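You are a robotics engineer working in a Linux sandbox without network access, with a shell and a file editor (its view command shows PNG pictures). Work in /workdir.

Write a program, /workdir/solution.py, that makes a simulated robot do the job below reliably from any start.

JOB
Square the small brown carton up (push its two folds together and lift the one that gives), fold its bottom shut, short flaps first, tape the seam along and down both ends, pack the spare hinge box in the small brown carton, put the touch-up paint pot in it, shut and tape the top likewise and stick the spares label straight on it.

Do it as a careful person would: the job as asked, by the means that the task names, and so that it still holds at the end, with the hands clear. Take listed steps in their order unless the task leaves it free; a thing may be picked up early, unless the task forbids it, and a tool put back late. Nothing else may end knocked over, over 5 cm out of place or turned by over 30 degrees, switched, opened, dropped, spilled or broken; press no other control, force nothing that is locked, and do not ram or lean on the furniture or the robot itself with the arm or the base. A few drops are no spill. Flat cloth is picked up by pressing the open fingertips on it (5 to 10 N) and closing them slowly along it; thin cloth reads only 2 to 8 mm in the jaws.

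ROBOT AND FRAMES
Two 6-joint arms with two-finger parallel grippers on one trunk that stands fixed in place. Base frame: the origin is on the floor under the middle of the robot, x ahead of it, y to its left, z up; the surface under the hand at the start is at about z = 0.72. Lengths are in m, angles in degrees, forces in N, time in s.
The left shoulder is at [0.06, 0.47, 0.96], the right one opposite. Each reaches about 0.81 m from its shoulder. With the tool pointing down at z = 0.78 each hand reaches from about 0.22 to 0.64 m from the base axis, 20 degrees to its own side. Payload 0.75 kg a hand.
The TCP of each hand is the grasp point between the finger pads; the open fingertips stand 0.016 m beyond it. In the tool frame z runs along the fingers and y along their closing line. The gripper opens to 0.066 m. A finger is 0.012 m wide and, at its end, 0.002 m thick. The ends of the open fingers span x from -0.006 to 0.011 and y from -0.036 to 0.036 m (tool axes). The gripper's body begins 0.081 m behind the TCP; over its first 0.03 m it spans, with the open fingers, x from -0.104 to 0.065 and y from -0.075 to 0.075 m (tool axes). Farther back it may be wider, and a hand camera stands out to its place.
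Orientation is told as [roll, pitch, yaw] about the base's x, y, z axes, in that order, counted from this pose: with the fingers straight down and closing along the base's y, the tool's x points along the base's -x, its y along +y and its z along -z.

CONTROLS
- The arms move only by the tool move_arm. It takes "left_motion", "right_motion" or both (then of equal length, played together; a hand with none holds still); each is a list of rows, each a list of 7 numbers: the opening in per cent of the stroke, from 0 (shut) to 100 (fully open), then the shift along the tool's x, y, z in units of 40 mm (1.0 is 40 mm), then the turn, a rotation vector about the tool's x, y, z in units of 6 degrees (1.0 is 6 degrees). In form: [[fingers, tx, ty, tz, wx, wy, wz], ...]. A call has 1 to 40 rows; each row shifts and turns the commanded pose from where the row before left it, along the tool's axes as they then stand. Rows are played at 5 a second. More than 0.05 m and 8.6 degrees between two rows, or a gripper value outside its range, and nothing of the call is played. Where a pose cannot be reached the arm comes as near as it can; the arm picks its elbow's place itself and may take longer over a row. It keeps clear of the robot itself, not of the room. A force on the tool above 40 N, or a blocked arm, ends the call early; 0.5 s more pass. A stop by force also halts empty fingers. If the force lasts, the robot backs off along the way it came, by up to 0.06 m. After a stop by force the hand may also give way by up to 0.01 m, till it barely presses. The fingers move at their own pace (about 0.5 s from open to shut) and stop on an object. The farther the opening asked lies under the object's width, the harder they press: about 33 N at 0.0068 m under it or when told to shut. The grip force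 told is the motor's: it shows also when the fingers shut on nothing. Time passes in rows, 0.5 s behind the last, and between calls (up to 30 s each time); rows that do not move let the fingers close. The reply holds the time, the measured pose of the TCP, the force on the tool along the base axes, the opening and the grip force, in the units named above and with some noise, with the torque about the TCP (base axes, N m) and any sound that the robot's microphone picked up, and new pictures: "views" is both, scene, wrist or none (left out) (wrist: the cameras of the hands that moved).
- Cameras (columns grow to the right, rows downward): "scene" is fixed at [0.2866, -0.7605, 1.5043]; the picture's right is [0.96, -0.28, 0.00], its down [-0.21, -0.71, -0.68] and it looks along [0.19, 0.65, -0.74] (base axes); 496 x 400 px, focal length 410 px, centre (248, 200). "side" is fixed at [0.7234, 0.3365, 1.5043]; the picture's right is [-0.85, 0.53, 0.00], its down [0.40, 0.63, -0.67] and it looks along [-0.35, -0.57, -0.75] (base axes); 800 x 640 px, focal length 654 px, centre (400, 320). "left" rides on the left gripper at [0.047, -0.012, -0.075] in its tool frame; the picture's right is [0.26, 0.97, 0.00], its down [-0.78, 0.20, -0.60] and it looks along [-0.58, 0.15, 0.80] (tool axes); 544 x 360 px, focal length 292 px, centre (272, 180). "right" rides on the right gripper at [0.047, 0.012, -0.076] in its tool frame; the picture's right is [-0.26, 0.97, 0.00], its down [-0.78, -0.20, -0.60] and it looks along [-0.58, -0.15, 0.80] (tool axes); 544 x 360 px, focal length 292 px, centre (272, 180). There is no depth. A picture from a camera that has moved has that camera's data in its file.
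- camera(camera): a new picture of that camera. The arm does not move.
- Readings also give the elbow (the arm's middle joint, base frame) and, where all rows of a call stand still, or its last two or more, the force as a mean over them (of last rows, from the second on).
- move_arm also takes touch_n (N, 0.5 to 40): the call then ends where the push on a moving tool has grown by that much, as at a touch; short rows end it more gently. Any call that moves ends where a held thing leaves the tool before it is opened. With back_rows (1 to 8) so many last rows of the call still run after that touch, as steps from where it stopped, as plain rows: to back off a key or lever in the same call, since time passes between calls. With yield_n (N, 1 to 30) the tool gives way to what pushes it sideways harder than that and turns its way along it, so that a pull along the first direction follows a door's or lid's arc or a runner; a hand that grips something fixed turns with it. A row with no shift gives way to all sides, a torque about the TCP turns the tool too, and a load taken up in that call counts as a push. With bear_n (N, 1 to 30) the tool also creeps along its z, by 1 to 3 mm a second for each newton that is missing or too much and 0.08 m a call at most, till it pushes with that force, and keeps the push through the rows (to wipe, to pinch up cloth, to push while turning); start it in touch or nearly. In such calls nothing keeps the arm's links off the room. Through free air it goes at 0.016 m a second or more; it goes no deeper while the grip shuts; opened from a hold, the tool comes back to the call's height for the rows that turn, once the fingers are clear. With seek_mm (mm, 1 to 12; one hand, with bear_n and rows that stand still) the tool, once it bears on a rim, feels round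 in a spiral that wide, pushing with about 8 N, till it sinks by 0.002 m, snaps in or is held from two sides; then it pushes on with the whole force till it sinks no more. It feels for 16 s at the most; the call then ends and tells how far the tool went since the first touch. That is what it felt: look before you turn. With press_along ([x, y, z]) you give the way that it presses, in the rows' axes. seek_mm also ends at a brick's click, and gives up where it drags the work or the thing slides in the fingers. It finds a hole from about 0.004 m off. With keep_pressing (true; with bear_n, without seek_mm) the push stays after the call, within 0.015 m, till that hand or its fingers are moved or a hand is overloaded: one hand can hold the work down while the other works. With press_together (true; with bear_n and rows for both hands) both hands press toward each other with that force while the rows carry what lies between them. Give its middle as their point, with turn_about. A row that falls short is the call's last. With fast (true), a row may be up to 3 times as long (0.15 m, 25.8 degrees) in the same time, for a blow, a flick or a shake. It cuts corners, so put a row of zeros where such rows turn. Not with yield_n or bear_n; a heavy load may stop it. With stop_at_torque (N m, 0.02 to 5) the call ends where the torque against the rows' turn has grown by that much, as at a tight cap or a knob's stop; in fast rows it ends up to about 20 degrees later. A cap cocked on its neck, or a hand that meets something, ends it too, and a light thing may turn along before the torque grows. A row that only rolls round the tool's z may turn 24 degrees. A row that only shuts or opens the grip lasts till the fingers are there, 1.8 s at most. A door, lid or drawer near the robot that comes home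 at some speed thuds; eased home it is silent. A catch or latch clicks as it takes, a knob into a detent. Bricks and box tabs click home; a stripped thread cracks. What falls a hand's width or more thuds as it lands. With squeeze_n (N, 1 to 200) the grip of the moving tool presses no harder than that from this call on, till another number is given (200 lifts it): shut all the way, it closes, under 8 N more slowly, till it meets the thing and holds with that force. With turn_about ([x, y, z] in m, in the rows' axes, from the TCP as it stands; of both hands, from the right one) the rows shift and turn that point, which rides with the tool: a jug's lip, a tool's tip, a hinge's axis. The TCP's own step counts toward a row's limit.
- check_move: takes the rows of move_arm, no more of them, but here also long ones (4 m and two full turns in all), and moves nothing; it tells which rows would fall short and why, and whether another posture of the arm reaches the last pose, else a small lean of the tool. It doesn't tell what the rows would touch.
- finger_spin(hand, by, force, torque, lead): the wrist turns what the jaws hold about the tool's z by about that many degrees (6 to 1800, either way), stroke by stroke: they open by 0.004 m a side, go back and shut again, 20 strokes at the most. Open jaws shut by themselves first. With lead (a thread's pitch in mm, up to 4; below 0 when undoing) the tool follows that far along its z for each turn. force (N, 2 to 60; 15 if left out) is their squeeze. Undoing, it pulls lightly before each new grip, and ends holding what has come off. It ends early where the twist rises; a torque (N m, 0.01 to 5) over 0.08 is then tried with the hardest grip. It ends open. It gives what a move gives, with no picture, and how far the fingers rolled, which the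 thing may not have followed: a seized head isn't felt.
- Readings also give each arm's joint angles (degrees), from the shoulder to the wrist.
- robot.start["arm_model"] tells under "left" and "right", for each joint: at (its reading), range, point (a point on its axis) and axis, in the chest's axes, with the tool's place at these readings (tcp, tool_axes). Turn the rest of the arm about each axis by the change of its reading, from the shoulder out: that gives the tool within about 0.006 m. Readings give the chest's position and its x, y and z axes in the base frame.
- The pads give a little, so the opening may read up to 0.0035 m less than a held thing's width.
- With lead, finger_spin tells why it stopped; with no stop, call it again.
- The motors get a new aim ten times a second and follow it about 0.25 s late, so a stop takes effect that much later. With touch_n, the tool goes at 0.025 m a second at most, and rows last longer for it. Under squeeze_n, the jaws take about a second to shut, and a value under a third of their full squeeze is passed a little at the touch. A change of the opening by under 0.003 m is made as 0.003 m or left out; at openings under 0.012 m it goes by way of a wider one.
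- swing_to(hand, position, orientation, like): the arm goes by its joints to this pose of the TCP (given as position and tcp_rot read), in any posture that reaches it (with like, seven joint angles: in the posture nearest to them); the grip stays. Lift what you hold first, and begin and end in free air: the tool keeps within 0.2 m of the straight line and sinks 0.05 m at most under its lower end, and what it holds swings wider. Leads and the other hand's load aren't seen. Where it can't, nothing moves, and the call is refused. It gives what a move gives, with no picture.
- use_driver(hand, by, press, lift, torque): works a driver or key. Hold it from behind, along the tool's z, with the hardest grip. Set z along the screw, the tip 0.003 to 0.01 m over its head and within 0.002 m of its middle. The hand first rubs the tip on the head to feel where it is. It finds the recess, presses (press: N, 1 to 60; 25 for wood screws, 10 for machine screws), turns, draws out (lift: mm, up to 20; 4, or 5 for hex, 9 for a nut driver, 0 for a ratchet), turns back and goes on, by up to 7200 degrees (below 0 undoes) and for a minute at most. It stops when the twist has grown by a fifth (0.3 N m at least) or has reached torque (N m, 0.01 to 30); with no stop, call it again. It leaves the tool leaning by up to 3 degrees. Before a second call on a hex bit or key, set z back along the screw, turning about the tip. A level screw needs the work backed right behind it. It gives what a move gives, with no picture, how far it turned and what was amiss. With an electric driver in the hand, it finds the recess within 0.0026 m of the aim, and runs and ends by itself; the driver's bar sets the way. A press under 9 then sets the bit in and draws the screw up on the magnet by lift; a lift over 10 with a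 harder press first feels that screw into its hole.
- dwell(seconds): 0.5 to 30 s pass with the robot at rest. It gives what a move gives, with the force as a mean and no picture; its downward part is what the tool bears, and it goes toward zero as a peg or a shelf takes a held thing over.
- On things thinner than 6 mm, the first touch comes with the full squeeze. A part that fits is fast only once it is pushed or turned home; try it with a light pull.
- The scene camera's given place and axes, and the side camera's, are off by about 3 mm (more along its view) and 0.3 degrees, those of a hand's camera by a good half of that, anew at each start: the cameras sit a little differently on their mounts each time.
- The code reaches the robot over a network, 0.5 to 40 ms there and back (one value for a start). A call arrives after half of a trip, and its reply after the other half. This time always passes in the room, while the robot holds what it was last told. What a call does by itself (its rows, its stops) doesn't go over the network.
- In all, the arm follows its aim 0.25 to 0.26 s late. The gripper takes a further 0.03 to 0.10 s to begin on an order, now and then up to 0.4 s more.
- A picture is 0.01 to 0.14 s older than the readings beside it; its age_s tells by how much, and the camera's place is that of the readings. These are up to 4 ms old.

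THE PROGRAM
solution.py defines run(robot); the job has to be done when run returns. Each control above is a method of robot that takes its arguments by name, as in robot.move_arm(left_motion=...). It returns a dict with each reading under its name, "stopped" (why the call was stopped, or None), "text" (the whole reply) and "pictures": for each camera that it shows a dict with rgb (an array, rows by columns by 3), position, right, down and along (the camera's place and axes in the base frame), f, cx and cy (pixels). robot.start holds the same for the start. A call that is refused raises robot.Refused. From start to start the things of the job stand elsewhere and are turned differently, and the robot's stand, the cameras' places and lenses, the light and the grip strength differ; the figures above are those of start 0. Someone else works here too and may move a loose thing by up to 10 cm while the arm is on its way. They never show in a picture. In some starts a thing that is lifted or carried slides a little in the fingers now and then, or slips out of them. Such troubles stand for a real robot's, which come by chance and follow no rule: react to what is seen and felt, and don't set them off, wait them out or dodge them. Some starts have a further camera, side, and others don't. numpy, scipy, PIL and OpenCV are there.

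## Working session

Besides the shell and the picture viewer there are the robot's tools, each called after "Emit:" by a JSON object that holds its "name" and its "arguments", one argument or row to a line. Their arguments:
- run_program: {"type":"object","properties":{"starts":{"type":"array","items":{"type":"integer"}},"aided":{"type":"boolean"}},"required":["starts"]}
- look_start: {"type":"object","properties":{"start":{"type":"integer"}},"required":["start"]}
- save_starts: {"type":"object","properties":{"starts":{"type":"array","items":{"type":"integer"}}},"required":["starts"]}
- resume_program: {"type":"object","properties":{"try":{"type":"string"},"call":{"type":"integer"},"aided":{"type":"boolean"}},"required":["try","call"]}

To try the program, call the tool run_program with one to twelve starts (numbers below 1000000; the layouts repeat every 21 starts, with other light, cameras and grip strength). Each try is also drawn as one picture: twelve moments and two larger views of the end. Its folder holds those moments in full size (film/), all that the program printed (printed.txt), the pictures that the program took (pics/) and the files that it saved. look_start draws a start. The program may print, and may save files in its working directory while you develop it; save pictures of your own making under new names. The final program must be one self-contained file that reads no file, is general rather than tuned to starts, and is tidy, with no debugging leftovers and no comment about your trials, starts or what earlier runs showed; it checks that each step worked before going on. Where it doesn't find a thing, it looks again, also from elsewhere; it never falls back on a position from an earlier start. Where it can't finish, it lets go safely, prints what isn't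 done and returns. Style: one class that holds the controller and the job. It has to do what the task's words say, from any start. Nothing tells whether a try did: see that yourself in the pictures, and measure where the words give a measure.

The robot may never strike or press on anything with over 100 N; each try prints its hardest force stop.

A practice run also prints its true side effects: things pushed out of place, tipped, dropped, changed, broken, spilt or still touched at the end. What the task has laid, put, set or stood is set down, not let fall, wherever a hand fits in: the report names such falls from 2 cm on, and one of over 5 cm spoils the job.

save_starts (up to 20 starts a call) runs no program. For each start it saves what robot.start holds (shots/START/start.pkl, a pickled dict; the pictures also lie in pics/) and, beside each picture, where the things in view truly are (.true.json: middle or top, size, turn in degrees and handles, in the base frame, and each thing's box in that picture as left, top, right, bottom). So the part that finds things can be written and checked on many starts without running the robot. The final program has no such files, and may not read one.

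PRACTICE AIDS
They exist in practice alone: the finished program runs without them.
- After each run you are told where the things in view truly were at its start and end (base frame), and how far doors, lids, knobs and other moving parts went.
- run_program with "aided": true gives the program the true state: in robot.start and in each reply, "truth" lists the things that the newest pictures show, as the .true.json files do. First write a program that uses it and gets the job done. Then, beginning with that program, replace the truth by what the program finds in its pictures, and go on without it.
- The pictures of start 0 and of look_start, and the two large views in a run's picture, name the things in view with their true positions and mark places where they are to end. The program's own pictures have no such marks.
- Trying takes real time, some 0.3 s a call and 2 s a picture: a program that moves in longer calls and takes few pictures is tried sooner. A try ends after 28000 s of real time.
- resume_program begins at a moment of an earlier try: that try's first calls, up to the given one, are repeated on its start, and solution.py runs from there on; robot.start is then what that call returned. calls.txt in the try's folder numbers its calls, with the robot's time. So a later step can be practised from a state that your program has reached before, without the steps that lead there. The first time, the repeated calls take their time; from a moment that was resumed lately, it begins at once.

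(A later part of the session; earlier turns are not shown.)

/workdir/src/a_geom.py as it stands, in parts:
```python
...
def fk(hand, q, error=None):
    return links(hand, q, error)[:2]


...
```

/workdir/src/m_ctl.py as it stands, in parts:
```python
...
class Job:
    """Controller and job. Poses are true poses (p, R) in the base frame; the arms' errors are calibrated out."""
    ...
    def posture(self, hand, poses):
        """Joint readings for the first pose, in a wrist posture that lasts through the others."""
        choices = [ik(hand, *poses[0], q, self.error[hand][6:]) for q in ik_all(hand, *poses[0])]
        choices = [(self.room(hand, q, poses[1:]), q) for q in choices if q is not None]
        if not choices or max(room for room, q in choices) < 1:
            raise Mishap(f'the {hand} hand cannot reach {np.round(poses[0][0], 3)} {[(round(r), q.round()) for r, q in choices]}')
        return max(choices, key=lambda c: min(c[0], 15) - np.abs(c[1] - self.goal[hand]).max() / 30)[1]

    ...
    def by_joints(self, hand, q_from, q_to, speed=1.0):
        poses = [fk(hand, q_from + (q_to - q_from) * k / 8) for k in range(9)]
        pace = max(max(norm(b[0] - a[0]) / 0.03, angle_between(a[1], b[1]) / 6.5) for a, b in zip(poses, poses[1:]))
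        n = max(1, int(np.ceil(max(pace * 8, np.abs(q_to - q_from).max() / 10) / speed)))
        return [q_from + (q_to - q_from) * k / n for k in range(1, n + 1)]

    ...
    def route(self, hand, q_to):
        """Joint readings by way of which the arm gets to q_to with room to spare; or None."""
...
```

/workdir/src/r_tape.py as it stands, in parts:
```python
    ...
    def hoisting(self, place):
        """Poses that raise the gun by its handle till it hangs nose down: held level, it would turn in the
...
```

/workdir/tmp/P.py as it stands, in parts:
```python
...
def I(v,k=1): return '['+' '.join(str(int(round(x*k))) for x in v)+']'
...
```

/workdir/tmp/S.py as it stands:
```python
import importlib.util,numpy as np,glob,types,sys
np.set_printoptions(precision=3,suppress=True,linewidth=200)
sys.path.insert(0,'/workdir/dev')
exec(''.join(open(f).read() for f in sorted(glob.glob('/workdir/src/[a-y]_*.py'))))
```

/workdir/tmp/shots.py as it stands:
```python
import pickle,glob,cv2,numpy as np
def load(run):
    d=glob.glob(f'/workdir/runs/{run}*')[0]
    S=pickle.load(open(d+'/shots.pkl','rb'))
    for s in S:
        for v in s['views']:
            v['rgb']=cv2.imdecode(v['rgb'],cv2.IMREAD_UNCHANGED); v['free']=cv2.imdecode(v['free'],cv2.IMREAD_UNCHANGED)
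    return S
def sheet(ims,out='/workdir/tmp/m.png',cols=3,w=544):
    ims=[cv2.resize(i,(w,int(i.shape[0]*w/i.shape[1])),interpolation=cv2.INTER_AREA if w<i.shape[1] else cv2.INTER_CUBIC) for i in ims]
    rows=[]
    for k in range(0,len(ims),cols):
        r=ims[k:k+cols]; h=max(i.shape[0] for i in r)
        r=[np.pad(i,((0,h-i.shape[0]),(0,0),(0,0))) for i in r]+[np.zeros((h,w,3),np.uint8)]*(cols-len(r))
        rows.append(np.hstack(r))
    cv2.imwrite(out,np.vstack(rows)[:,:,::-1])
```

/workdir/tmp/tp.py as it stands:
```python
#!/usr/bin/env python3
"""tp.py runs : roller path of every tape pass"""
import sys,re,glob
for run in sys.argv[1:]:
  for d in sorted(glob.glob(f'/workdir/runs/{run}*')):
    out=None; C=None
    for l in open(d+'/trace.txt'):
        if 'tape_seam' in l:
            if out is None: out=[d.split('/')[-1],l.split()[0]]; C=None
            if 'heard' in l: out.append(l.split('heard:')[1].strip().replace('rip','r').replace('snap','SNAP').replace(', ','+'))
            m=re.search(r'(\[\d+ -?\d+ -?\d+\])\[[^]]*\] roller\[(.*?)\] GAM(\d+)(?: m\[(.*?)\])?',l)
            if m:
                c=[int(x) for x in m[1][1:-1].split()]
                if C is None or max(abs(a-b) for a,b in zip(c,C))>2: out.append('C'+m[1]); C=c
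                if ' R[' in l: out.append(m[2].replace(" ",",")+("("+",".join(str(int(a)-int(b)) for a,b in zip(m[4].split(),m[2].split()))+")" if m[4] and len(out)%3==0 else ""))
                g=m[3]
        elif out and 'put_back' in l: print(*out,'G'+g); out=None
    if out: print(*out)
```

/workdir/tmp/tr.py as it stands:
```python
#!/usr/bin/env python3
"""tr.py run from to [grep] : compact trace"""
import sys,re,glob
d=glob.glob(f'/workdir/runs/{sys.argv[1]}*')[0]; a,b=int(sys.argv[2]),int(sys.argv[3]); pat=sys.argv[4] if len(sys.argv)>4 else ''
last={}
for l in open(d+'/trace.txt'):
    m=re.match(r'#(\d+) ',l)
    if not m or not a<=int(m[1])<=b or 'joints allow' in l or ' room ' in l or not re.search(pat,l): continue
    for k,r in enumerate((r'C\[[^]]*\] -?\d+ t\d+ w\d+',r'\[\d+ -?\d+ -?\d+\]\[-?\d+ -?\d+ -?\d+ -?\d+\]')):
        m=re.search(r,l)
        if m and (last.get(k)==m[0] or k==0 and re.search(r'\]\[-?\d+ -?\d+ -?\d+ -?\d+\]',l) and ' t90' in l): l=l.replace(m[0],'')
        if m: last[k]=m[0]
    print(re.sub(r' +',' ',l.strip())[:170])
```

Emit:
{"name": "run_program", "arguments": {
  "starts": [0,3,4],
  "aided": true
}}

```text
start 0: the program ran to its end; ended at 1654 s after 971 calls; force stops 0; side effects: none; picture: runs/077_start0/film.png
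truly, at the start (base frame, m): small brown carton middle [0.407, -0.115, 0.722], turned -96.0 degrees; spare hinge box middle [0.418, -0.448, 0.741], turned 14.0 degrees; small brown carton inside top [0.363, -0.11, 0.808], turned -96.0 degrees; touch-up paint pot middle [0.558, -0.436, 0.748], turned -112.0 degrees; spares label middle [0.467, 0.099, 0.795], turned -81.0 degrees; small brown carton left bottom flap middle [0.322, -0.07, 0.729], turned to 0.0 degrees (shut 90.0, open 0.0); small brown carton front bottom flap middle [0.314, -0.105, 0.722], turned to 0.0 degrees (shut 90.0, open 0.0); small brown carton left wall middle [0.411, -0.08, 0.729], turned to 2.0 degrees (shut 90.0, open 0.0); small brown carton back wall middle [0.389, -0.284, 0.732], turned to 178.0 degrees (shut 90.0, open 0.0); small brown carton right wall middle [0.385, -0.319, 0.725], turned to 2.0 degrees (shut 90.0, open 0.0); small brown carton back bottom flap middle [0.296, -0.274, 0.732], turned to 0.0 degrees (shut 90.0, open 0.0); small brown carton right bottom flap middle [0.296, -0.309, 0.725], turned to -0.0 degrees (shut 90.0, open 0.0); label feeder middle [0.493, 0.104, 0.757], turned -81.0 degrees; small brown carton back top flap middle [0.482, -0.294, 0.732], turned to 0.0 degrees (shut 90.0, open 0.0); small brown carton left top flap middle [0.5, -0.089, 0.729], turned to 0.0 degrees (shut 90.0, open 0.0); small brown carton front top flap middle [0.501, -0.125, 0.722], turned to 0.0 degrees (shut 90.0, open 0.0)
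truly, at the end (base frame, m): small brown carton middle [0.35, -0.185, 0.772], turned 147.0 degrees; spare hinge box middle [0.374, -0.141, 0.744], turned -125.0 degrees; small brown carton inside top [0.396, -0.112, 0.728], turned 147.0 degrees; touch-up paint pot middle [0.42, -0.073, 0.751], turned -144.0 degrees; spares label middle [0.467, 0.099, 0.795], turned -81.0 degrees; red tape gun middle [0.381, -0.559, 0.769], turned 16.0 degrees; small brown carton front top flap middle [0.373, -0.149, 0.823], turned to 90.1 degrees (shut 90.0, open 0.0)
truly, parts that move: small brown carton left bottom flap turns from 90 (shut) to 0 (open) degrees: 0 at the start, 0 to 171.2 on the way, 99.6 at the end; small brown carton front bottom flap turns from 90 (shut) to 0 (open) degrees: 0 at the start, -2.7 to 90.6 on the way, 90 at the end; small brown carton left wall turns from 90 (shut) to 0 (open) degrees: 2 at the start, 2 to 135 on the way, 88.3 at the end; small brown carton back wall turns from 90 (shut) to 0 (open) degrees: 178 at the start, 45 to 178 on the way, 91.7 at the end; small brown carton right wall turns from 90 (shut) to 0 (open) degrees: 2 at the start, 2 to 135 on the way, 88.3 at the end; small brown carton back bottom flap turns from 90 (shut) to 0 (open) degrees: 0 at the start, -1.5 to 90.5 on the way, 90 at the end; small brown carton right bottom flap turns from 90 (shut) to 0 (open) degrees: -0 at the start, -0.1 to 170.3 on the way, 95.3 at the end; small brown carton back top flap turns from 90 (shut) to 0 (open) degrees: 0 at the start, -0.9 to 90.6 on the way, 90.6 at the end
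 MOVED
#616 thing find:1200 gun q7 None MOVED
Taking the gun again: the gun is not to be seen.
#625 thing find:1198 gun q6 None MOVED
#638 thing find:1200 gun q7 None MOVED
Taking the gun again: the gun is not to be seen.
#647 thing find:1198 gun q3 None MOVED
#660 thing find:1200 gun q6 None MOVED
Taking the gun again: the gun is not to be seen.
Going on after a mishap: the gun cannot be taken.
#664 RECOVER ['shut_and_tape:1846', 'take_gun:1735'] C[343 -173 772] 147 t90 w88
#674 thing recover:2051 gun q7 None MOVED
#681 thing find:1198 gun q3 None MOVED
#694 thing find:1200 gun q7 None MOVED
Taking the gun again: the gun is not to be seen.
#703 thing find:1198 gun q4 None MOVED
#716 thing find:1200 gun q7 None MOVED
Taking the gun again: the gun is not to be seen.
#725 thing find:1198 gun q3 None MOVED
#738 thing find:1200 gun q7 None MOVED
Taking the gun again: the gun is not to be seen.
#747 thing find:1198 gun q3 None MOVED
#760 thing find:1200 gun q7 None MOVED
Taking the gun again: the gun is not to be seen.
Going on after a mishap: the gun cannot be taken.
#764 RECOVER ['shut_and_tape:1846', 'take_gun:1735'] C[345 -177 772] 147 t90 w88
#774 thing recover:2051 gun q7 None MOVED
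#781 thing find:1198 gun q3 None MOVED
#794 thing find:1200 gun q6 None MOVED
Taking the gun again: the gun is not to be seen.
#803 thing find:1198 gun q3 None MOVED
#816 thing find:1200 gun q7 None MOVED
Taking the gun again: the gun is not to be seen.
#825 thing find:1198 gun q3 None MOVED
#838 thing find:1200 gun q7 None MOVED
Taking the gun again: the gun is not to be seen.
#847 thing find:1198 gun q3 None MOVED
#860 thing find:1200 gun q7 None MOVED
Taking the gun again: the gun is not to be seen.
Going on after a mishap: the gun cannot be taken.
#864 RECOVER ['shut_and_tape:1846', 'take_gun:1735'] C[347 -181 772] 147 t90 w88
#874 thing recover:2051 gun q7 None MOVED
#881 thing find:1198 gun q4 None MOVED
#894 thing find:1200 gun q7 None MOVED
Taking the gun again: the gun is not to be seen.
#903 thing find:1198 gun q4 None MOVED
#916 thing find:1200 gun q8 None MOVED
Taking the gun again: the gun is not to be seen.
#925 thing find:1198 gun q4 None MOVED
#938 thing find:1200 gun q7 None MOVED
Taking the gun again: the gun is not to be seen.
#947 thing find:1198 gun q4 None MOVED
#960 thing find:1200 gun q7 None MOVED
Taking the gun again: the gun is not to be seen.
Giving up: the gun cannot be taken.
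Not done: shutting and taping its top.
Not done: sticking the label on.

start 3: the program ran to its end; ended at 1135 s after 603 calls; force stops 0; side effects: none; picture: runs/077_start3/film.png
truly, at the start (base frame, m): spare hinge box middle [0.443, -0.416, 0.741], turned -30.0 degrees; small brown carton inside top [0.423, -0.069, 0.808], turned -88.0 degrees; touch-up paint pot middle [0.592, -0.429, 0.748], turned -98.0 degrees; spares label middle [0.524, 0.15, 0.795], turned -95.0 degrees; small brown carton right wall middle [0.474, -0.273, 0.725], turned to 2.0 degrees (shut 90.0, open 0.0); small brown carton back wall middle [0.473, -0.237, 0.732], turned to 178.0 degrees (shut 90.0, open 0.0); small brown carton right bottom flap middle [0.384, -0.275, 0.725], turned to -0.0 degrees (shut 90.0, open 0.0); small brown carton back bottom flap middle [0.379, -0.24, 0.732], turned to 0.0 degrees (shut 90.0, open 0.0); small brown carton left bottom flap middle [0.377, -0.035, 0.729], turned to 0.0 degrees (shut 90.0, open 0.0); small brown carton right top flap middle [0.564, -0.27, 0.725], turned to -0.0 degrees (shut 90.0, open 0.0); red tape gun middle [0.434, -0.54, 0.749], turned 1.0 degrees; small brown carton back top flap middle [0.567, -0.234, 0.732], turned to 0.0 degrees (shut 90.0, open 0.0); small brown carton front bottom flap middle [0.374, -0.071, 0.722], turned to 0.0 degrees (shut 90.0, open 0.0); small brown carton left wall middle [0.467, -0.032, 0.729], turned to 2.0 degrees (shut 90.0, open 0.0); label feeder middle [0.55, 0.148, 0.757], turned -95.0 degrees; small brown carton left top flap middle [0.557, -0.03, 0.729], turned to 0.0 degrees (shut 90.0, open 0.0)
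truly, at the end (base frame, m): small brown carton middle [0.342, -0.16, 0.772], turned 147.0 degrees; spare hinge box middle [0.369, -0.117, 0.744], turned -123.0 degrees; small brown carton inside top [0.389, -0.087, 0.728], turned 147.0 degrees; touch-up paint pot middle [0.414, -0.051, 0.751], turned -132.0 degrees; spares label middle [0.409, -0.05, 0.825], turned -123.0 degrees; small brown carton front top flap middle [0.366, -0.124, 0.823], turned to 90.3 degrees (shut 90.0, open 0.0); small brown carton left top flap middle [0.452, -0.129, 0.813], turned to 98.2 degrees (shut 90.0, open 0.0); red tape gun middle [0.439, -0.541, 0.749], turned 0.0 degrees
truly, parts that move: small brown carton right wall turns from 90 (shut) to 0 (open) degrees: 2 at the start, 2 to 135 on the way, 87.8 at the end; small brown carton back wall turns from 90 (shut) to 0 (open) degrees: 178 at the start, 45 to 178 on the way, 92.2 at the end; small brown carton right bottom flap turns from 90 (shut) to 0 (open) degrees: -0 at the start, -0 to 169.9 on the way, 95.4 at the end; small brown carton back bottom flap turns from 90 (shut) to 0 (open) degrees: 0 at the start, -2.5 to 90.5 on the way, 90 at the end; small brown carton left bottom flap turns from 90 (shut) to 0 (open) degrees: 0 at the start, 0 to 169.8 on the way, 98.9 at the end; small brown carton right top flap turns from 90 (shut) to 0 (open) degrees: -0 at the start, -0 to 169.2 on the way, 101.5 at the end; small brown carton back top flap turns from 90 (shut) to 0 (open) degrees: 0 at the start, -1.1 to 90.6 on the way, 90.5 at the end; small brown carton front bottom flap turns from 90 (shut) to 0 (open) degrees: 0 at the start, -4.6 to 90.6 on the way, 90 at the end
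#25 all [3 0 0] box[3 0 0] feeder[5 0 0] gun[3 0 -1] leaflet[5 -1 0] pot[3 -1 0]
#197 gun in hand [-82 -27 -9] 50.7 true [-81 -25 -10] 50.3 roller err [1 4 -2]
#238 tape 0.24 0.01
#261 gun in hand [-82 -27 -9] 51.4 true [-82 -24 -9] 50.7 roller err [1 4 -3]
#468 thing fold_long_flaps:1655 gun q25 err[6 -1 -12] 
#489 gun in hand [-82 -27 -8] 51.0 true [-82 -24 -9] 50.5 roller err [1 5 -3]
#558 thing stick_label:2017 gun q27 err[6 1 28] 
#597 label -0.9 0.37 [386 -85 -33][90 102 90 98] label[0 42 0] inhand[-166 65 239] y-123.0 t1
The carton is packed, taped and labelled.

start 4: the program ran to its end; ended at 1459 s after 750 calls; force stops 0; side effects: none; picture: runs/077_start4/film.png
truly, at the start (base frame, m): small brown carton middle [0.385, -0.038, 0.722], turned -92.0 degrees; spare hinge box middle [0.443, -0.416, 0.741], turned 110.0 degrees; small brown carton inside top [0.34, -0.036, 0.808], turned -92.0 degrees; touch-up paint pot middle [0.538, -0.431, 0.748], turned -97.0 degrees; spares label middle [0.533, 0.148, 0.795], turned -72.0 degrees; small brown carton left wall middle [0.386, -0.003, 0.729], turned to 2.0 degrees (shut 90.0, open 0.0); small brown carton left bottom flap middle [0.296, 0.001, 0.729], turned to 0.0 degrees (shut 90.0, open 0.0); small brown carton back wall middle [0.378, -0.208, 0.732], turned to 178.0 degrees (shut 90.0, open 0.0); small brown carton back bottom flap middle [0.285, -0.204, 0.732], turned to 0.0 degrees (shut 90.0, open 0.0); small brown carton front bottom flap middle [0.291, -0.034, 0.722], turned to 0.0 degrees (shut 90.0, open 0.0); small brown carton back top flap middle [0.472, -0.211, 0.732], turned to 0.0 degrees (shut 90.0, open 0.0); small brown carton left top flap middle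 [0.476, -0.006, 0.729], turned to 0.0 degrees (shut 90.0, open 0.0); small brown carton front top flap middle [0.478, -0.041, 0.722], turned to 0.0 degrees (shut 90.0, open 0.0); label feeder middle [0.558, 0.156, 0.757], turned -72.0 degrees; red tape gun middle [0.445, -0.571, 0.749], turned 3.0 degrees; carton leaflet middle [0.739, -0.175, 0.853], turned -106.0 degrees
truly, at the end (base frame, m): small brown carton middle [0.342, -0.164, 0.772], turned 148.0 degrees; spare hinge box middle [0.364, -0.124, 0.744], turned 58.0 degrees; small brown carton inside top [0.387, -0.09, 0.728], turned 148.0 degrees; touch-up paint pot middle [0.409, -0.047, 0.751], turned -122.0 degrees; spares label middle [0.404, -0.057, 0.825], turned -121.0 degrees; small brown carton front top flap middle [0.365, -0.128, 0.823], turned to 90.3 degrees (shut 90.0, open 0.0); small brown carton left top flap middle [0.451, -0.131, 0.814], turned to 97.4 degrees (shut 90.0, open 0.0)
truly, parts that move: small brown carton left wall turns from 90 (shut) to 0 (open) degrees: 2 at the start, 2 to 135 on the way, 87.8 at the end; small brown carton left bottom flap turns from 90 (shut) to 0 (open) degrees: 0 at the start, -0.2 to 169.4 on the way, 98.7 at the end; small brown carton back wall turns from 90 (shut) to 0 (open) degrees: 178 at the start, 45 to 178 on the way, 92.2 at the end; small brown carton back bottom flap turns from 90 (shut) to 0 (open) degrees: 0 at the start, -3 to 90.5 on the way, 90 at the end; small brown carton front bottom flap turns from 90 (shut) to 0 (open) degrees: 0 at the start, -6.8 to 90.6 on the way, 90 at the end; small brown carton back top flap turns from 90 (shut) to 0 (open) degrees: 0 at the start, -1.6 to 90.6 on the way, 90.6 at the end;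 small brown carton left top flap turns from 90 (shut) to 0 (open) degrees: 0 at the start, -0.1 to 165.6 on the way, 97.4 at the end; small brown carton front top flap turns from 90 (shut) to 0 (open) degrees: 0 at the start, -0.3 to 90.5 on the way, 90.3 at the end
#25 all [0 -1 0] box[1 0 1] feeder[1 2 0] gun[2 2 0] leaflet[2 1 0] pot[0 -1 0]
#87 see square_up:1426 [329 -134 -2] 34 off [-11 -20 -3] q [17 17] err [-14 -241 0] 34 []
#108 see square_up:1426 [336 -102 -3] 2 off [8 28 -1] q [15 15] err [-15 -239 0] 2 []
#140 see square_up:1426 [316 177 8] 3 off [-19 237 8] q [12 12 31] err [-34 40 11] 2 []
#145 TEXT drag_flat:1327 left hand out of reach, approached as far as the arm can: row 11 (row 11: the arm can't take that pose from this posture; short by 0.016 m a
#146 TEXT drag_flat:1328 left hand out of reach, approached as far as the arm can: row 9 (row 9: the arm can't take that pose from this posture; short by 0.016 m and
#154 see square_up:1426 [332 60 4] 2 off [-4 120 4] q [10 34] err [-19 -77 7] 2 []
#343 gun in hand [-85 -25 -6] 52.9 true [-86 -24 -2] 53.4 roller err [-1 -2 5]
#438 still box 0.26 [1 0 1]
#569 gun in hand [-83 -24 -9] 52.2 true [-83 -24 -5] 52.7 roller err [0 0 6]
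#611 tape 0.24 0.04
#637 gun in hand [-84 -24 -7] 48.0 true [-84 -24 -2] 48.7 roller err [0 -1 7]
#679 tape 0.24 0.0
#744 label -0.4 0.27 [385 -88 -31][90 103 91 97] label[0 37 0] inhand[-183 79 230] y-121.0 t1
In doubt: the tape on the top does not show all along.
The carton is packed, taped and labelled.
```

```bash
cd /workdir && tmp/tp.py 077 | cut -c1-620; grep -n "STOP\|RECOVER\|TEXT" runs/077_start0/trace.txt | grep -v "rip\|allow" | head -12 | cut -c1-200
```

```text
077_start0 #202 C[346 -82 -25] 193,-34,62(-14,-26,10) 165,36,31 159,14,-36 156,10,-44(-4,-9,5) 153,9,-46 139,9,-52 137,5,-55(-8,-9,7) r 137,10,-10 120,13,12(-9,-8,6) r 103,15,12 101,9,12(-7,-9,4) r 92,6,12 r 54,5,11 r 13,8,11(-6,-8,4) r -27,6,12 r C[348 -79 -25] -55,6,12 r+r -91,4,12 -110,3,12 -140,4,-18(-4,-2,0) r -138,1,-24 r -136,-3,-56 -138,-3,-59 SNAP -137,-4,-59 -192,11,73 C[347 -76 -25] G54
077_start0 #431 C[385 -92 -34] 97,-11,196(-8,-13,2) 170,23,36 156,7,-35 155,0,-39(-1,2,1) 153,-4,-44 154,-3,-41 138,-1,-45(-1,0,1) r 136,-2,-46 r 137,-2,-9 112,3,16 106,2,15(-8,1,2) r 104,-2,11 96,-8,11(-5,2,1) r 49,-1,11 r 9,-3,11 r -30,-1,11(-5,1,0) r -67,-3,12 r+r -100,-2,12 -114,-5,13 -142,-3,-13(-3,4,-3) r -137,-4,-16 r -137,-3,-52 SNAP+r -137,-3,-55(10,1,8) SNAP -195,3,74 G51
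077_start3 #192 C[348 -78 -24] 175,-57,75(-2,-1,-1) 166,3,40 158,3,-29 155,1,-41(-3,-1,1) 138,-3,-45 r 137,-3,-48(-7,-1,2) 138,2,-7 107,4,13 98,2,13(-3,-1,1) SNAP+r 99,2,12 r 91,-6,12 r 50,-4,12(-4,1,1) r 8,-3,12 r -33,-4,12 r -60,-9,12(-20,6,-8) r -91,-6,13 -108,-4,12(-17,5,-14) -140,-4,-17 r -137,-4,-23(4,4,7) r -135,-7,-58 C[350 -75 -24] -137,-8,-63 SNAP -137,-8,-62(13,7,11) -198,2,73 C[349 -72 -23] G50
077_start3 #256 C[348 -76 -23] 189,-53,133(-19,-26,-5) 166,37,47 156,6,-30 150,1,-44(2,-2,-1) 152,2,-41 154,1,-41 138,-1,-41(0,-1,-1) r 137,-1,-41 r 132,6,5 104,4,18 95,3,16(-2,-1,0) r 95,-2,12 87,-6,12(-3,-1,0) r 45,-4,12 r 5,0,12 r -35,-2,12(-1,1,0) r+r -66,0,12 r C[349 -73 -23] -101,-3,13 -114,-2,13(-11,2,-11) -142,0,-13 r -137,-1,-17(4,0,4) r -137,-2,-51 -138,-2,-55(15,2,11) SNAP -137,-4,-54 -202,3,75(18,1,7) C[349 -68 -23] G51
077_start3 #484 C[389 -84 -33] 173,-29,87(-13,-19,-2) 168,27,42 155,4,-33 155,3,-37(-1,-2,0) 154,2,-39 156,0,-40 136,-1,-48(1,-1,-2) r 137,-3,-52 r 138,-2,-13 r 106,3,18(-3,2,2) 96,2,16 r 98,-3,11(-3,3,1) 92,-5,11 r 51,-4,11(-2,3,1) r 6,-5,11 r -29,-8,11 r -59,-8,12(-20,9,-9) r -94,-11,12 -111,-9,11(-14,10,-14) -141,-2,-17 r -137,-4,-20(2,3,4) r+SNAP+r -137,-5,-56 -137,-6,-61(13,6,13) SNAP -137,-3,-59 -196,-1,69(14,7,7) G50
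077_start4 #338 C[342 -87 -26] 183,-40,55(-2,-2,5) 166,8,33 156,9,-33 154,0,-44(-4,-3,2) 157,5,-42 160,2,-44 144,2,-42(-2,-3,0) 136,5,-44 r 133,11,4(-11,-5,4) r 107,8,17 99,4,16(-5,-3,1) r 96,2,12 83,-3,12(-5,-4,0) r 49,0,12 r 6,6,12 r -33,3,12(-5,-3,0) r+r -69,4,12 r -102,5,12 r -118,3,12(-9,-2,-7) -139,1,-13 r -136,0,-16(0,-2,6) r -136,-5,-53 -136,-4,-56(10,4,12) SNAP -137,-4,-56 -191,7,77(9,-2,8) C[344 -84 -28] G53
077_start4 #564 C[386 -88 -33] 181,-32,66(-4,-2,2) 169,9,38 159,10,-32 154,5,-41(-1,-3,1) 138,5,-46 r 137,4,-50(-11,-4,6) 137,4,-11 106,7,17 99,6,15(-7,-3,1) SNAP+r 99,1,11 85,-4,11(-4,-2,1) r 47,0,11 r 9,4,11 r -33,2,11(-6,-3,1) r -57,-4,11 r -93,-3,11 -107,-3,13 -137,-2,-9(-4,5,-1) -147,-3,-16 r -137,-9,-23(1,4,5) r+SNAP+r -136,0,-58 r -136,1,-63 SNAP -138,0,-63(10,-1,10) -192,10,68 G52
077_start4 #632 C[387 -90 -32] 171,-35,67(3,0,1) 163,8,37 153,9,-33 151,6,-39(2,-5,1) 151,8,-40 137,3,-47 r 136,6,-51 136,11,-13 104,18,16(-1,-14,3) 98,16,15 SNAP+r 95,13,11(-1,-14,2) 87,12,12 r 45,10,12(0,-11,0) r 5,12,12 r -33,11,11 r -66,9,12(-14,-10,-8) r -99,8,11 -115,11,12(-10,-9,-12) r -145,13,-17 r -137,7,-20 r+SNAP+r -138,13,-56(9,-16,5) -137,12,-59 SNAP -138,14,-58(16,-15,9) -199,24,70 G51
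151:#144 STOP fold_short_flaps:1604 stopped in row 8 (right hand): the held thing left the tool; the commanded pose is now the
238:#232 TEXT tape_seam:1829 heard: snap
388:#368 STOP fold_short_flaps:1604 stopped in row 8 (left hand): the held thing left the tool; the commanded pose is now the 
394:#373 STOP fold_short_flaps:1604 stopped in row 8 (right hand): the held thing left the tool; the commanded pose is now the
479:#462 TEXT tape_seam:1831 heard: snap
483:#465 STOP put_back:1757 stopped in row 7 (right hand): the held thing left the tool; the commanded pose is now the
485:#465 RECOVER ['shut_and_tape:1848', 'put_back:1757', 'travel:1039', 'take_route:1026', 'play:2151', 'play:920', 'take_stop:790'] C[339 -165 772] 147 t90 w88
548:#564 RECOVER ['shut_and_tape:1846', 'take_gun:1735'] C[341 -169 772] 147 t90 w88
614:#664 RECOVER ['shut_and_tape:1846', 'take_gun:1735'] C[343 -173 772] 147 t90 w88
680:#764 RECOVER ['shut_and_tape:1846', 'take_gun:1735'] C[345 -177 772] 147 t90 w88
746:#864 RECOVER ['shut_and_tape:1846', 'take_gun:1735'] C[347 -181 772] 147 t90 w88
```

```bash
cd /workdir && tmp/tr.py 077_start4 26 160 | cut -c1-110
```

```text
#26 drag_flat:1323 C[385 -38 722] -92 t0 w2 R[5 1 4][1 1 2]
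#28 drag_flat:1323 L[3 -4 10][-4 5 2]
#30 drag_flat:1324 L[2 -1 1][-1 2 4] R[-2 -1 -2][1 0 3]
#31 drag_flat:1325 C[384 -38 722] -92 t0 w2 L[2 -1 0][0 2 11] R[-3 -2 0][-4 -3 20]
#32 drag_flat:1327 C[338 -55 722] -89 t0 w2 L[3 2 1][6 -6 3] R[-2 -1 0][8 6 1]
#33 drag_flat:1328 C[335 -54 722] -89 t0 w2 L[-3 2 -4][1 0 -5] R[0 1 0][-1 0 -6]
#34 square_up:1426 L[0 -1 -1][1 0 -4]
#35 square_up:1426 R[1 0 2][5 3 1]
#38 thing square_up:1426 box q33 err[-1 0 -3]
#38 see square_up:1426 [335 -56 2] 2 off [0 4 2] q [34 34] err [0 -2 0] 2 []
#39 plant:1335 R[-2 1 -1][1 0 3]
#40 plant:1335 L[0 0 -1][0 0 3]
#41 plant:1337 L[0 2 0][-2 4 5] R[-4 0 -1][-5 0 3]
#42 plant:1338 L[0 -1 0][-2 4 4] R[4 0 -1][0 0 -3]
#43 plant:1338 R[1 -1 2][6 0 -7]
#44 plant:1338 R[-1 0 -1][1 -1 3]
#45 plant:1339 L[1 -1 1][-2 5 6] R[-3 1 1][-4 -3 11]
#46 stay:943 L[0 0 0][1 -3 6]
#47 crack:1361 R[-1 1 0][4 0 -7]
#48 crack:1362 C[338 -47 722] -89 t0 w2 R[-1 0 1][-3 -5 -3]
#49 crack:1368 C[340 -45 722] -89 t0 w2 L[4 2 0][0 11 8] R[2 1 2][-2 -12 -1]
#49 span 386
#50 crack:1370 C[340 -45 722] -89 t0 w28 R[1 3 5][-1 -10 -4]
#50 span 379
#51 crack:1373 C[340 -45 722] -89 t0 w50 L[4 2 0][0 5 8] R[3 -2 3][0 -4 -4]
#52 crack:1374 C[341 -46 722] -89 t0 w78 R[3 -1 5][-4 -8 6]
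#53 crack:1375 C[340 -45 722] -89 t0 w34 R[1 -3 -1][3 -4 6]
#54 crack:1376 C[340 -46 722] -89 t0 w15 L[4 2 0][0 3 7] R[-4 2 -1][1 1 2]
#55 crack:1377 R[0 4 0][-1 1 -5]
#56 crack:1378 L[-2 0 -1][5 -4 -6]
#57 square_up:1426 L[0 0 -1][1 -1 -4]
#58 square_up:1426 R[0 -1 3][1 0 -4]
#61 thing square_up:1426 pot q24 err[-1 3 0]
#61 see square_up:1426 [339 -47 1] 15 off [5 0 -1] q [36 36] err [-1 -1 0] 15 []
#62 plant:1335 R[-3 2 -1][2 0 4]
#63 plant:1335 L[-2 2 -3][1 -1 2]
#64 plant:1337 L[1 1 -1][-2 5 5] R[-2 0 -2][2 0 2]
#65 plant:1338 L[0 0 -2][-3 3 1] R[-2 1 -2][1 0 -2]
#66 plant:1338 L[-1 -1 -1][-1 0 -4] R[0 1 1][-1 0 -5]
#67 plant:1338 L[0 -2 1][3 -4 -7]
#68 plant:1339 L[1 -2 2][-2 1 4] R[0 0 2][-5 -1 3]
#69 stay:943 L[-1 0 -1][-2 1 9]
#70 bend_square:1395 C[344 -40 723] -88 t0 w90 R[9 -7 3][-6 -15 6]
#71 bend_square:1396 C[345 -40 723] -88 t0 w90 R[9 -6 1][1 -5 3]
#72 bend_square:1397 C[340 -34 722] -88 t0 w88 L[-3 0 -3][3 -5 -7]
#73 bend_square:1402 C[341 -38 722] -89 t0 w90 L[4 4 -2][-4 14 6]
#74 bend_square:1403 C[341 -39 722] -89 t0 w90 R[5 -3 1][0 -5 -4]
#75 bend_square:1404 C[340 -109 723] -89 t0 w90 L[3 3 -1][0 11 4] R[3 -2 2][7 -2 -4]
#76 bend_square:1405 C[339 -110 722] -89 t0 w90 R[2 -4 1][5 -2 2]
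#77 bend_square:1406 L[0 -1 -1][1 -1 -5]
#78 bend_square:1407 C[343 105 722] -92 t0 w43 R[-2 1 -4][-4 -6 1]
#80 bend_square:1409 C[343 107 722] -92 t0 w34 R[-1 3 3][6 4 -3]
#81 bend_square:1410 R[1 3 6][7 4 -3]
#82 bend_square:1411 R[3 1 5][0 0 -5]
#83 square_up:1426 L[2 0 -1][-4 7 -6]
#84 square_up:1426 R[-1 -1 4][0 0 -4]
#87 thing square_up:1426 gun q29 err[2 5 -1]
#87 thing square_up:1426 box q34 err[1 1 2]
#87 thing square_up:1426 pot q23 err[-1 3 0]
#87 see square_up:1426 [329 -134 -2] 34 off [-11 -20 -3] q [17 17] err [-14 -241 0] 34 []
#88 plant:1335 R[0 0 0][1 0 3]
#89 plant:1335 C[351 130 722] -92 t0 w26 L[1 1 0][0 0 2]
#90 plant:1337 C[351 131 722] -92 t0 w2 L[3 1 -1][-3 5 6] R[-1 0 -1][1 0 4]
#91 plant:1338 L[3 1 -1][1 1 0] R[-1 -1 0][6 -1 -4]
#92 plant:1338 C[350 131 722] -93 t0 w2 L[0 1 -1][5 -4 -5]
#93 plant:1339 C[351 124 726] -92 t2 w2 L[0 -8 13][-4 10 18] R[-1 1 -1][2 -1 4]
#94 stay:943 C[351 123 726] -92 t2 w2 L[1 -1 0][-1 0 7]
#95 bend_square:1395 R[-3 3 1][-4 -3 1]
#96 bend_square:1396 R[-4 0 -4][-1 0 -2]
#97 bend_square:1397 C[351 137 722] -93 t0 w2 L[-2 0 -5][4 -6 -8]
#98 bend_square:1406 L[1 -1 1][1 -2 -5]
#99 bend_square:1407 R[-6 1 -6][-6 -7 1]
#101 bend_square:1409 R[-3 1 0][6 4 -3]
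#102 bend_square:1410 R[-1 2 3][6 3 -3]
#103 bend_square:1411 R[-1 2 3][0 0 -5]
#104 square_up:1426 L[2 0 0][-5 10 -5]
#105 square_up:1426 R[-3 -1 4][2 1 -2]
#108 thing square_up:1426 gun q29 err[2 4 -2]
#108 thing square_up:1426 box q36 err[1 0 1]
#108 thing square_up:1426 pot q23 err[0 0 0]
#108 see square_up:1426 [336 -102 -3] 2 off [8 28 -1] q [15 15] err [-15 -239 0] 2 []
#109 drag_flat:1323 R[-3 1 0][1 2 3]
#110 drag_flat:1323 L[4 1 -2][1 -1 4]
#111 drag_flat:1324 L[2 0 -1][0 -2 3] R[-3 0 -1][1 1 3]
#112 drag_flat:1325 L[3 0 4][-6 10 20] R[-4 -3 -4][1 0 3]
#113 drag_flat:1327 L[1 -5 4][5 -11 5] R[-3 1 -4][-5 -5 2]
#114 drag_flat:1328 L[0 2 -6][0 -1 -6] R[-2 2 -1][1 -1 -6]
#115 square_up:1426 L[1 -1 1][0 -1 -4]
#116 square_up:1426 R[-1 -1 2][5 4 2]
#120 look_around:1148 L[2 0 -1][-6 7 -5]
#121 look_around:1148 R[-1 -1 -1][-6 -9 -3]
#125 look_around:1148 L[2 1 -3][-9 3 -2]
#126 look_around:1148 R[-2 2 1][-8 -10 -5]
#129 look_around:1148 R[-3 1 1][6 3 1]
#132 look_around:1148 L[-1 -2 1][-6 9 -2]
#133 look_around:1148 R[-3 0 -3][-8 -2 -3]
#136 look_around:1148 R[-1 0 2][8 -5 3]
#139 look_around:1148 R[1 0 0][-9 6 -3]
#140 thing square_up:1426 gun q27 err[2 0 1]
#140 thing square_up:1426 box q38 err[1 0 1]
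#140 thing square_up:1426 pot q28 err[0 -1 0]
#140 see square_up:1426 [316 177 8] 3 off [-19 237 8] q [12 12 31] err [-34 40 11] 2 []
#141 drag_flat:1323 L[-1 -1 0][4 -5 -4]
#142 drag_flat:1323 R[-2 2 -1][2 2 4]
#143 drag_flat:1324 L[1 1 -3][0 -1 1] R[-4 -2 -2][0 -2 3]
#144 drag_flat:1325 L[1 1 0][-8 8 25] R[-3 -1 1][-1 -4 16]
#145 TEXT drag_flat:1327 left hand out of reach, approached as far as the arm can: row 11 (row 11: the arm can
#145 drag_flat:1327 L[-14 138 2][-2 4 9] R[3 134 1][5 10 3]
#146 TEXT drag_flat:1328 left hand out of reach, approached as far as the arm can: row 9 (row 9: the arm can't
#146 drag_flat:1328 L[-9 107 -57][-3 5 5] R[4 92 -54][4 5 -5]
#147 square_up:1426 L[1 -5 3][2 -2 -5]
#149 square_up:1426 L[1 1 1][-2 5 -1]
#150 square_up:1426 R[1 -1 9][3 4 1]
#154 thing square_up:1426 box q33 err[-1 0 -3]
#154 see square_up:1426 [332 60 4] 2 off [-4 120 4] q [10 34] err [-19 -77 7] 2 []
#155 drag_flat:1323 R[0 0 -1][-5 -6 2]
#156 drag_flat:1323 L[-1 1 -2][0 0 3]
#157 drag_flat:1324 L[0 1 -3][0 1 3] R[-1 0 -3][2 1 4]
#158 drag_flat:1325 L[0 1 0][-4 9 20] R[0 0 0][-1 -1 17]
#159 drag_flat:1327 L[3 0 0][-3 10 11] R[-3 -1 0][5 6 0]
#160 drag_flat:1328 L[0 -1 -3][0 0 -6] R[1 0 1][0 0 -7]
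```

```bash
cd /workdir && tmp/tr.py 077_start0 186 202 | cut -c1-150; tmp/tr.py 077_start0 233 240 | cut -c1-150;  tmp/tr.py 077_start0 461 467 | cut -c1-170; cat > tmp/t24.py <<'E'
exec(open('/workdir/tmp/P.py').read())
S=pickle.load(open('/workdir/runs/077_start0/states.pkl','rb'))
def J(n):
    j=Job.__new__(Job); j.__dict__.update(pickle.loads(S[n])); return j
for n in (234,464):
    j=J(n); h=j.hoisting(j.gun_home); q=j.posture('right',h[::-1]); r=j.route('right',q); print([I(x) for x in r])
    rows=[x for a,b in zip(r,r[1:]) for x in j.by_joints('right',a,b,.8)]
    for x in rows[:14]:
        p,R=fk('right',x); c=j.load['right'][1]; m=np.cross(c,-5.4*R[2]); print(I(p,1000),m.round(2),R[2].round(2),end=' | ')
    print(len(rows))
print(I(J(465).goal['right']),J(465).T['red tape gun'])
E
python3 tmp/t24.py; sed -n '463,467p' runs/077_start0/calls.txt | cut -c1-250
```

```text
#186 thing fold_long_flaps:1655 pot q28 err[2 -1 0]
#186 thing fold_long_flaps:1655 gun q24 err[3 1 -45]
#186 thing fold_long_flaps:1655 box q26 err[3 1 0]
#186 see fold_long_flaps:1655 [348 -81 -25] 92 off [-2 -3 0] q [27 27] 0:90/26 2:92/28 err [2 0 0] 88 [90 105 90 100]
#187 find:1197 R[1 0 -2][9 -3 0] [346 -82 -25][90 105 90 100]
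#190 find:1197 R[2 0 1][-10 5 -2]
#191 thing find:1198 gun q36 err[3 1 0]
#192 grasp_gun:1709 R[-1 -1 1][4 -5 -5]
#193 still gun 0.38 [3 1 0]
#194 grasp_gun:1714 R[0 0 -1][-4 2 4]
#195 grasp_gun:1716 R[0 0 -1][-3 2 4]
#197 grasp_gun:1720 R[1 0 4][-8 3 -5] roller[387 -422 -152] GAM47 m[408 -415 -134]
#201 gun in hand [-84 -27 -6] 47.0 true [-82 -27 -6] 46.8 roller err [2 1 0]
#202 tape_seam:1787 R[1 1 9][-11 -2 -11] roller[193 -34 62] GAM54 m[179 -60 72]
#233 tape_seam:1831 R[0 1 -2][2 -12 -11] [348 -79 -25][91 105 90 100] roller[-192 11 73] GAM54 m[-182 5 79]
#234 tape_seam:1832 L[1 -1 -1][1 -2 -5] [347 -76 -25][91 105 90 100] roller[-189 9 73] GAM54 m[-183 5 79]
#235 put_back:1757 R[1 2 5][0 0 0] roller[385 -225 -17] GAM54 m[382 -215 -9]
#236 put_back:1757 R[2 -1 3][0 0 0] roller[406 -435 -136] GAM55 m[409 -427 -127]
#237 put_back:1758 R[1 -1 3][2 -2 0] roller[477 -429 -148] GAM54 m[473 -424 -141]
#238 put_back:1760 R[0 0 1][-6 2 12]
#239 put_back:1761 R[-1 -1 -1][-4 0 8]
#240 put_back:1762 R[-2 1 0][3 -2 -7]
#461 TEXT tape_seam:1829 heard: snap, rip
#461 tape_seam:1829 R[2 -3 -2][-6 14 -7] [385 -92 -34][90 102 91 98] roller[-137 -3 -55] GAM51 m[-127 -2 -47]
#462 TEXT tape_seam:1831 heard: snap
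#462 tape_seam:1831 R[1 2 -3][0 2 -8] roller[-195 3 74] GAM51 m[-182 7 78]
#463 tape_seam:1832 L[1 0 -5][2 -2 -4] [384 -90 -33][90 102 90 98] roller[-191 5 75] GAM51 m[-182 7 79]
#464 put_back:1757 R[4 2 3][0 1 -1] roller[394 -201 34] GAM52 m[390 -201 44]
#465 STOP put_back:1757 stopped in row 7 (right hand): the held thing left the tool; the commanded pose is now the
#465 put_back:1757 R[22 18 22][-2 0 0] roller[394 -345 -28] GAM-6 m[430 -328 -19]
#465 RECOVER ['shut_and_tape:1848', 'put_back:1757', 'travel:1039', 'take_route:1026', 'play:2151', 'play:920', 'take_stop:790']
#466 stay:943 L[2 -1 1][3 -2 -3]
#467 stay:943 R[1 0 1][0 0 -5]
['[98 18 56 -44 86 16]', '[30 -8 83 -23 74 83]', '[-23 6 109 -1 63 149]']
[146 30 1178] [-0.18 -0.02  0.16] [-0.53 -0.51 -0.68] | [168 22 1179] [-0.18 -0.01  0.15] [-0.56 -0.47 -0.68] | [189 14 1180] [-0.17 -0.01  0.15] [-0.58 -0.44 -0.69] | [210 4 1181] [-0.16 -0.01  0.14] [-0.6 -0.4 -0.7] | [230 -7 1182] [-0.15 -0.    0.13] [-0.62 -0.36 -0.7 ] | [249 -18 1183] [-0.14 -0.    0.12] [-0.63 -0.31 -0.71] | [267 -30 1183] [-0.13  0.    0.11] [-0.64 -0.27 -0.72] | [285 -43 1184] [-0.12  0.    0.11] [-0.65 -0.23 -0.72] | [302 -57 1185] [-0.11  0.    0.1 ] [-0.66 -0.19 -0.73] | [318 -71 1185] [-0.1   0.    0.09] [-0.67 -0.14 -0.73] | [333 -86 1186] [-0.08  0.    0.08] [-0.67 -0.1  -0.74] | [347 -102 1186] [-0.07  0.    0.07] [-0.67 -0.05 -0.74] | [361 -118 1187] [-0.06 -0.    0.06] [-0.67 -0.01 -0.75] | [373 -134 1187] [-0.05 -0.    0.05] [-0.66  0.03 -0.75] | 51
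['[-4 3 101 -10 65 127]', '[-22 7 109 -2 63 150]']
[456 -542 985] [-0.03 -0.22 -0.05] [-0.01  0.23 -0.97] | [450 -553 976] [-0.04 -0.22 -0.05] [-0.    0.21 -0.98] | [444 -563 967] [-0.05 -0.23 -0.04] [ 0.    0.18 -0.98] | [438 -573 958] [-0.05 -0.23 -0.04] [ 0.01  0.15 -0.99] | [431 -582 950] [-0.06 -0.23 -0.03] [ 0.01  0.13 -0.99] | [423 -592 942] [-0.06 -0.23 -0.02] [ 0.01  0.1  -0.99] | [416 -600 934] [-0.07 -0.23 -0.02] [ 0.01  0.08 -1.  ] | [408 -609 926] [-0.07 -0.23 -0.01] [ 0.    0.06 -1.  ] | [399 -617 918] [-0.08 -0.23 -0.01] [-0.    0.03 -1.  ] | 9
[-22 7 109 -2 63 150] {'name': 'red tape gun', 'centre': [0.381, -0.559, 0.769], 'size': [0.307, 0.125, 0.058], 'yaw': 16.0, 'tilt': 90, 'foot_top_z': [0.656, 0.883], 'handles': [[0.291, -0.585, 0.752]]}
463 861.5 s move_arm
464 870.6 s move_arm
465 873.0 s move_arm
466 873.9 s move_arm
467 874.8 s move_arm
```

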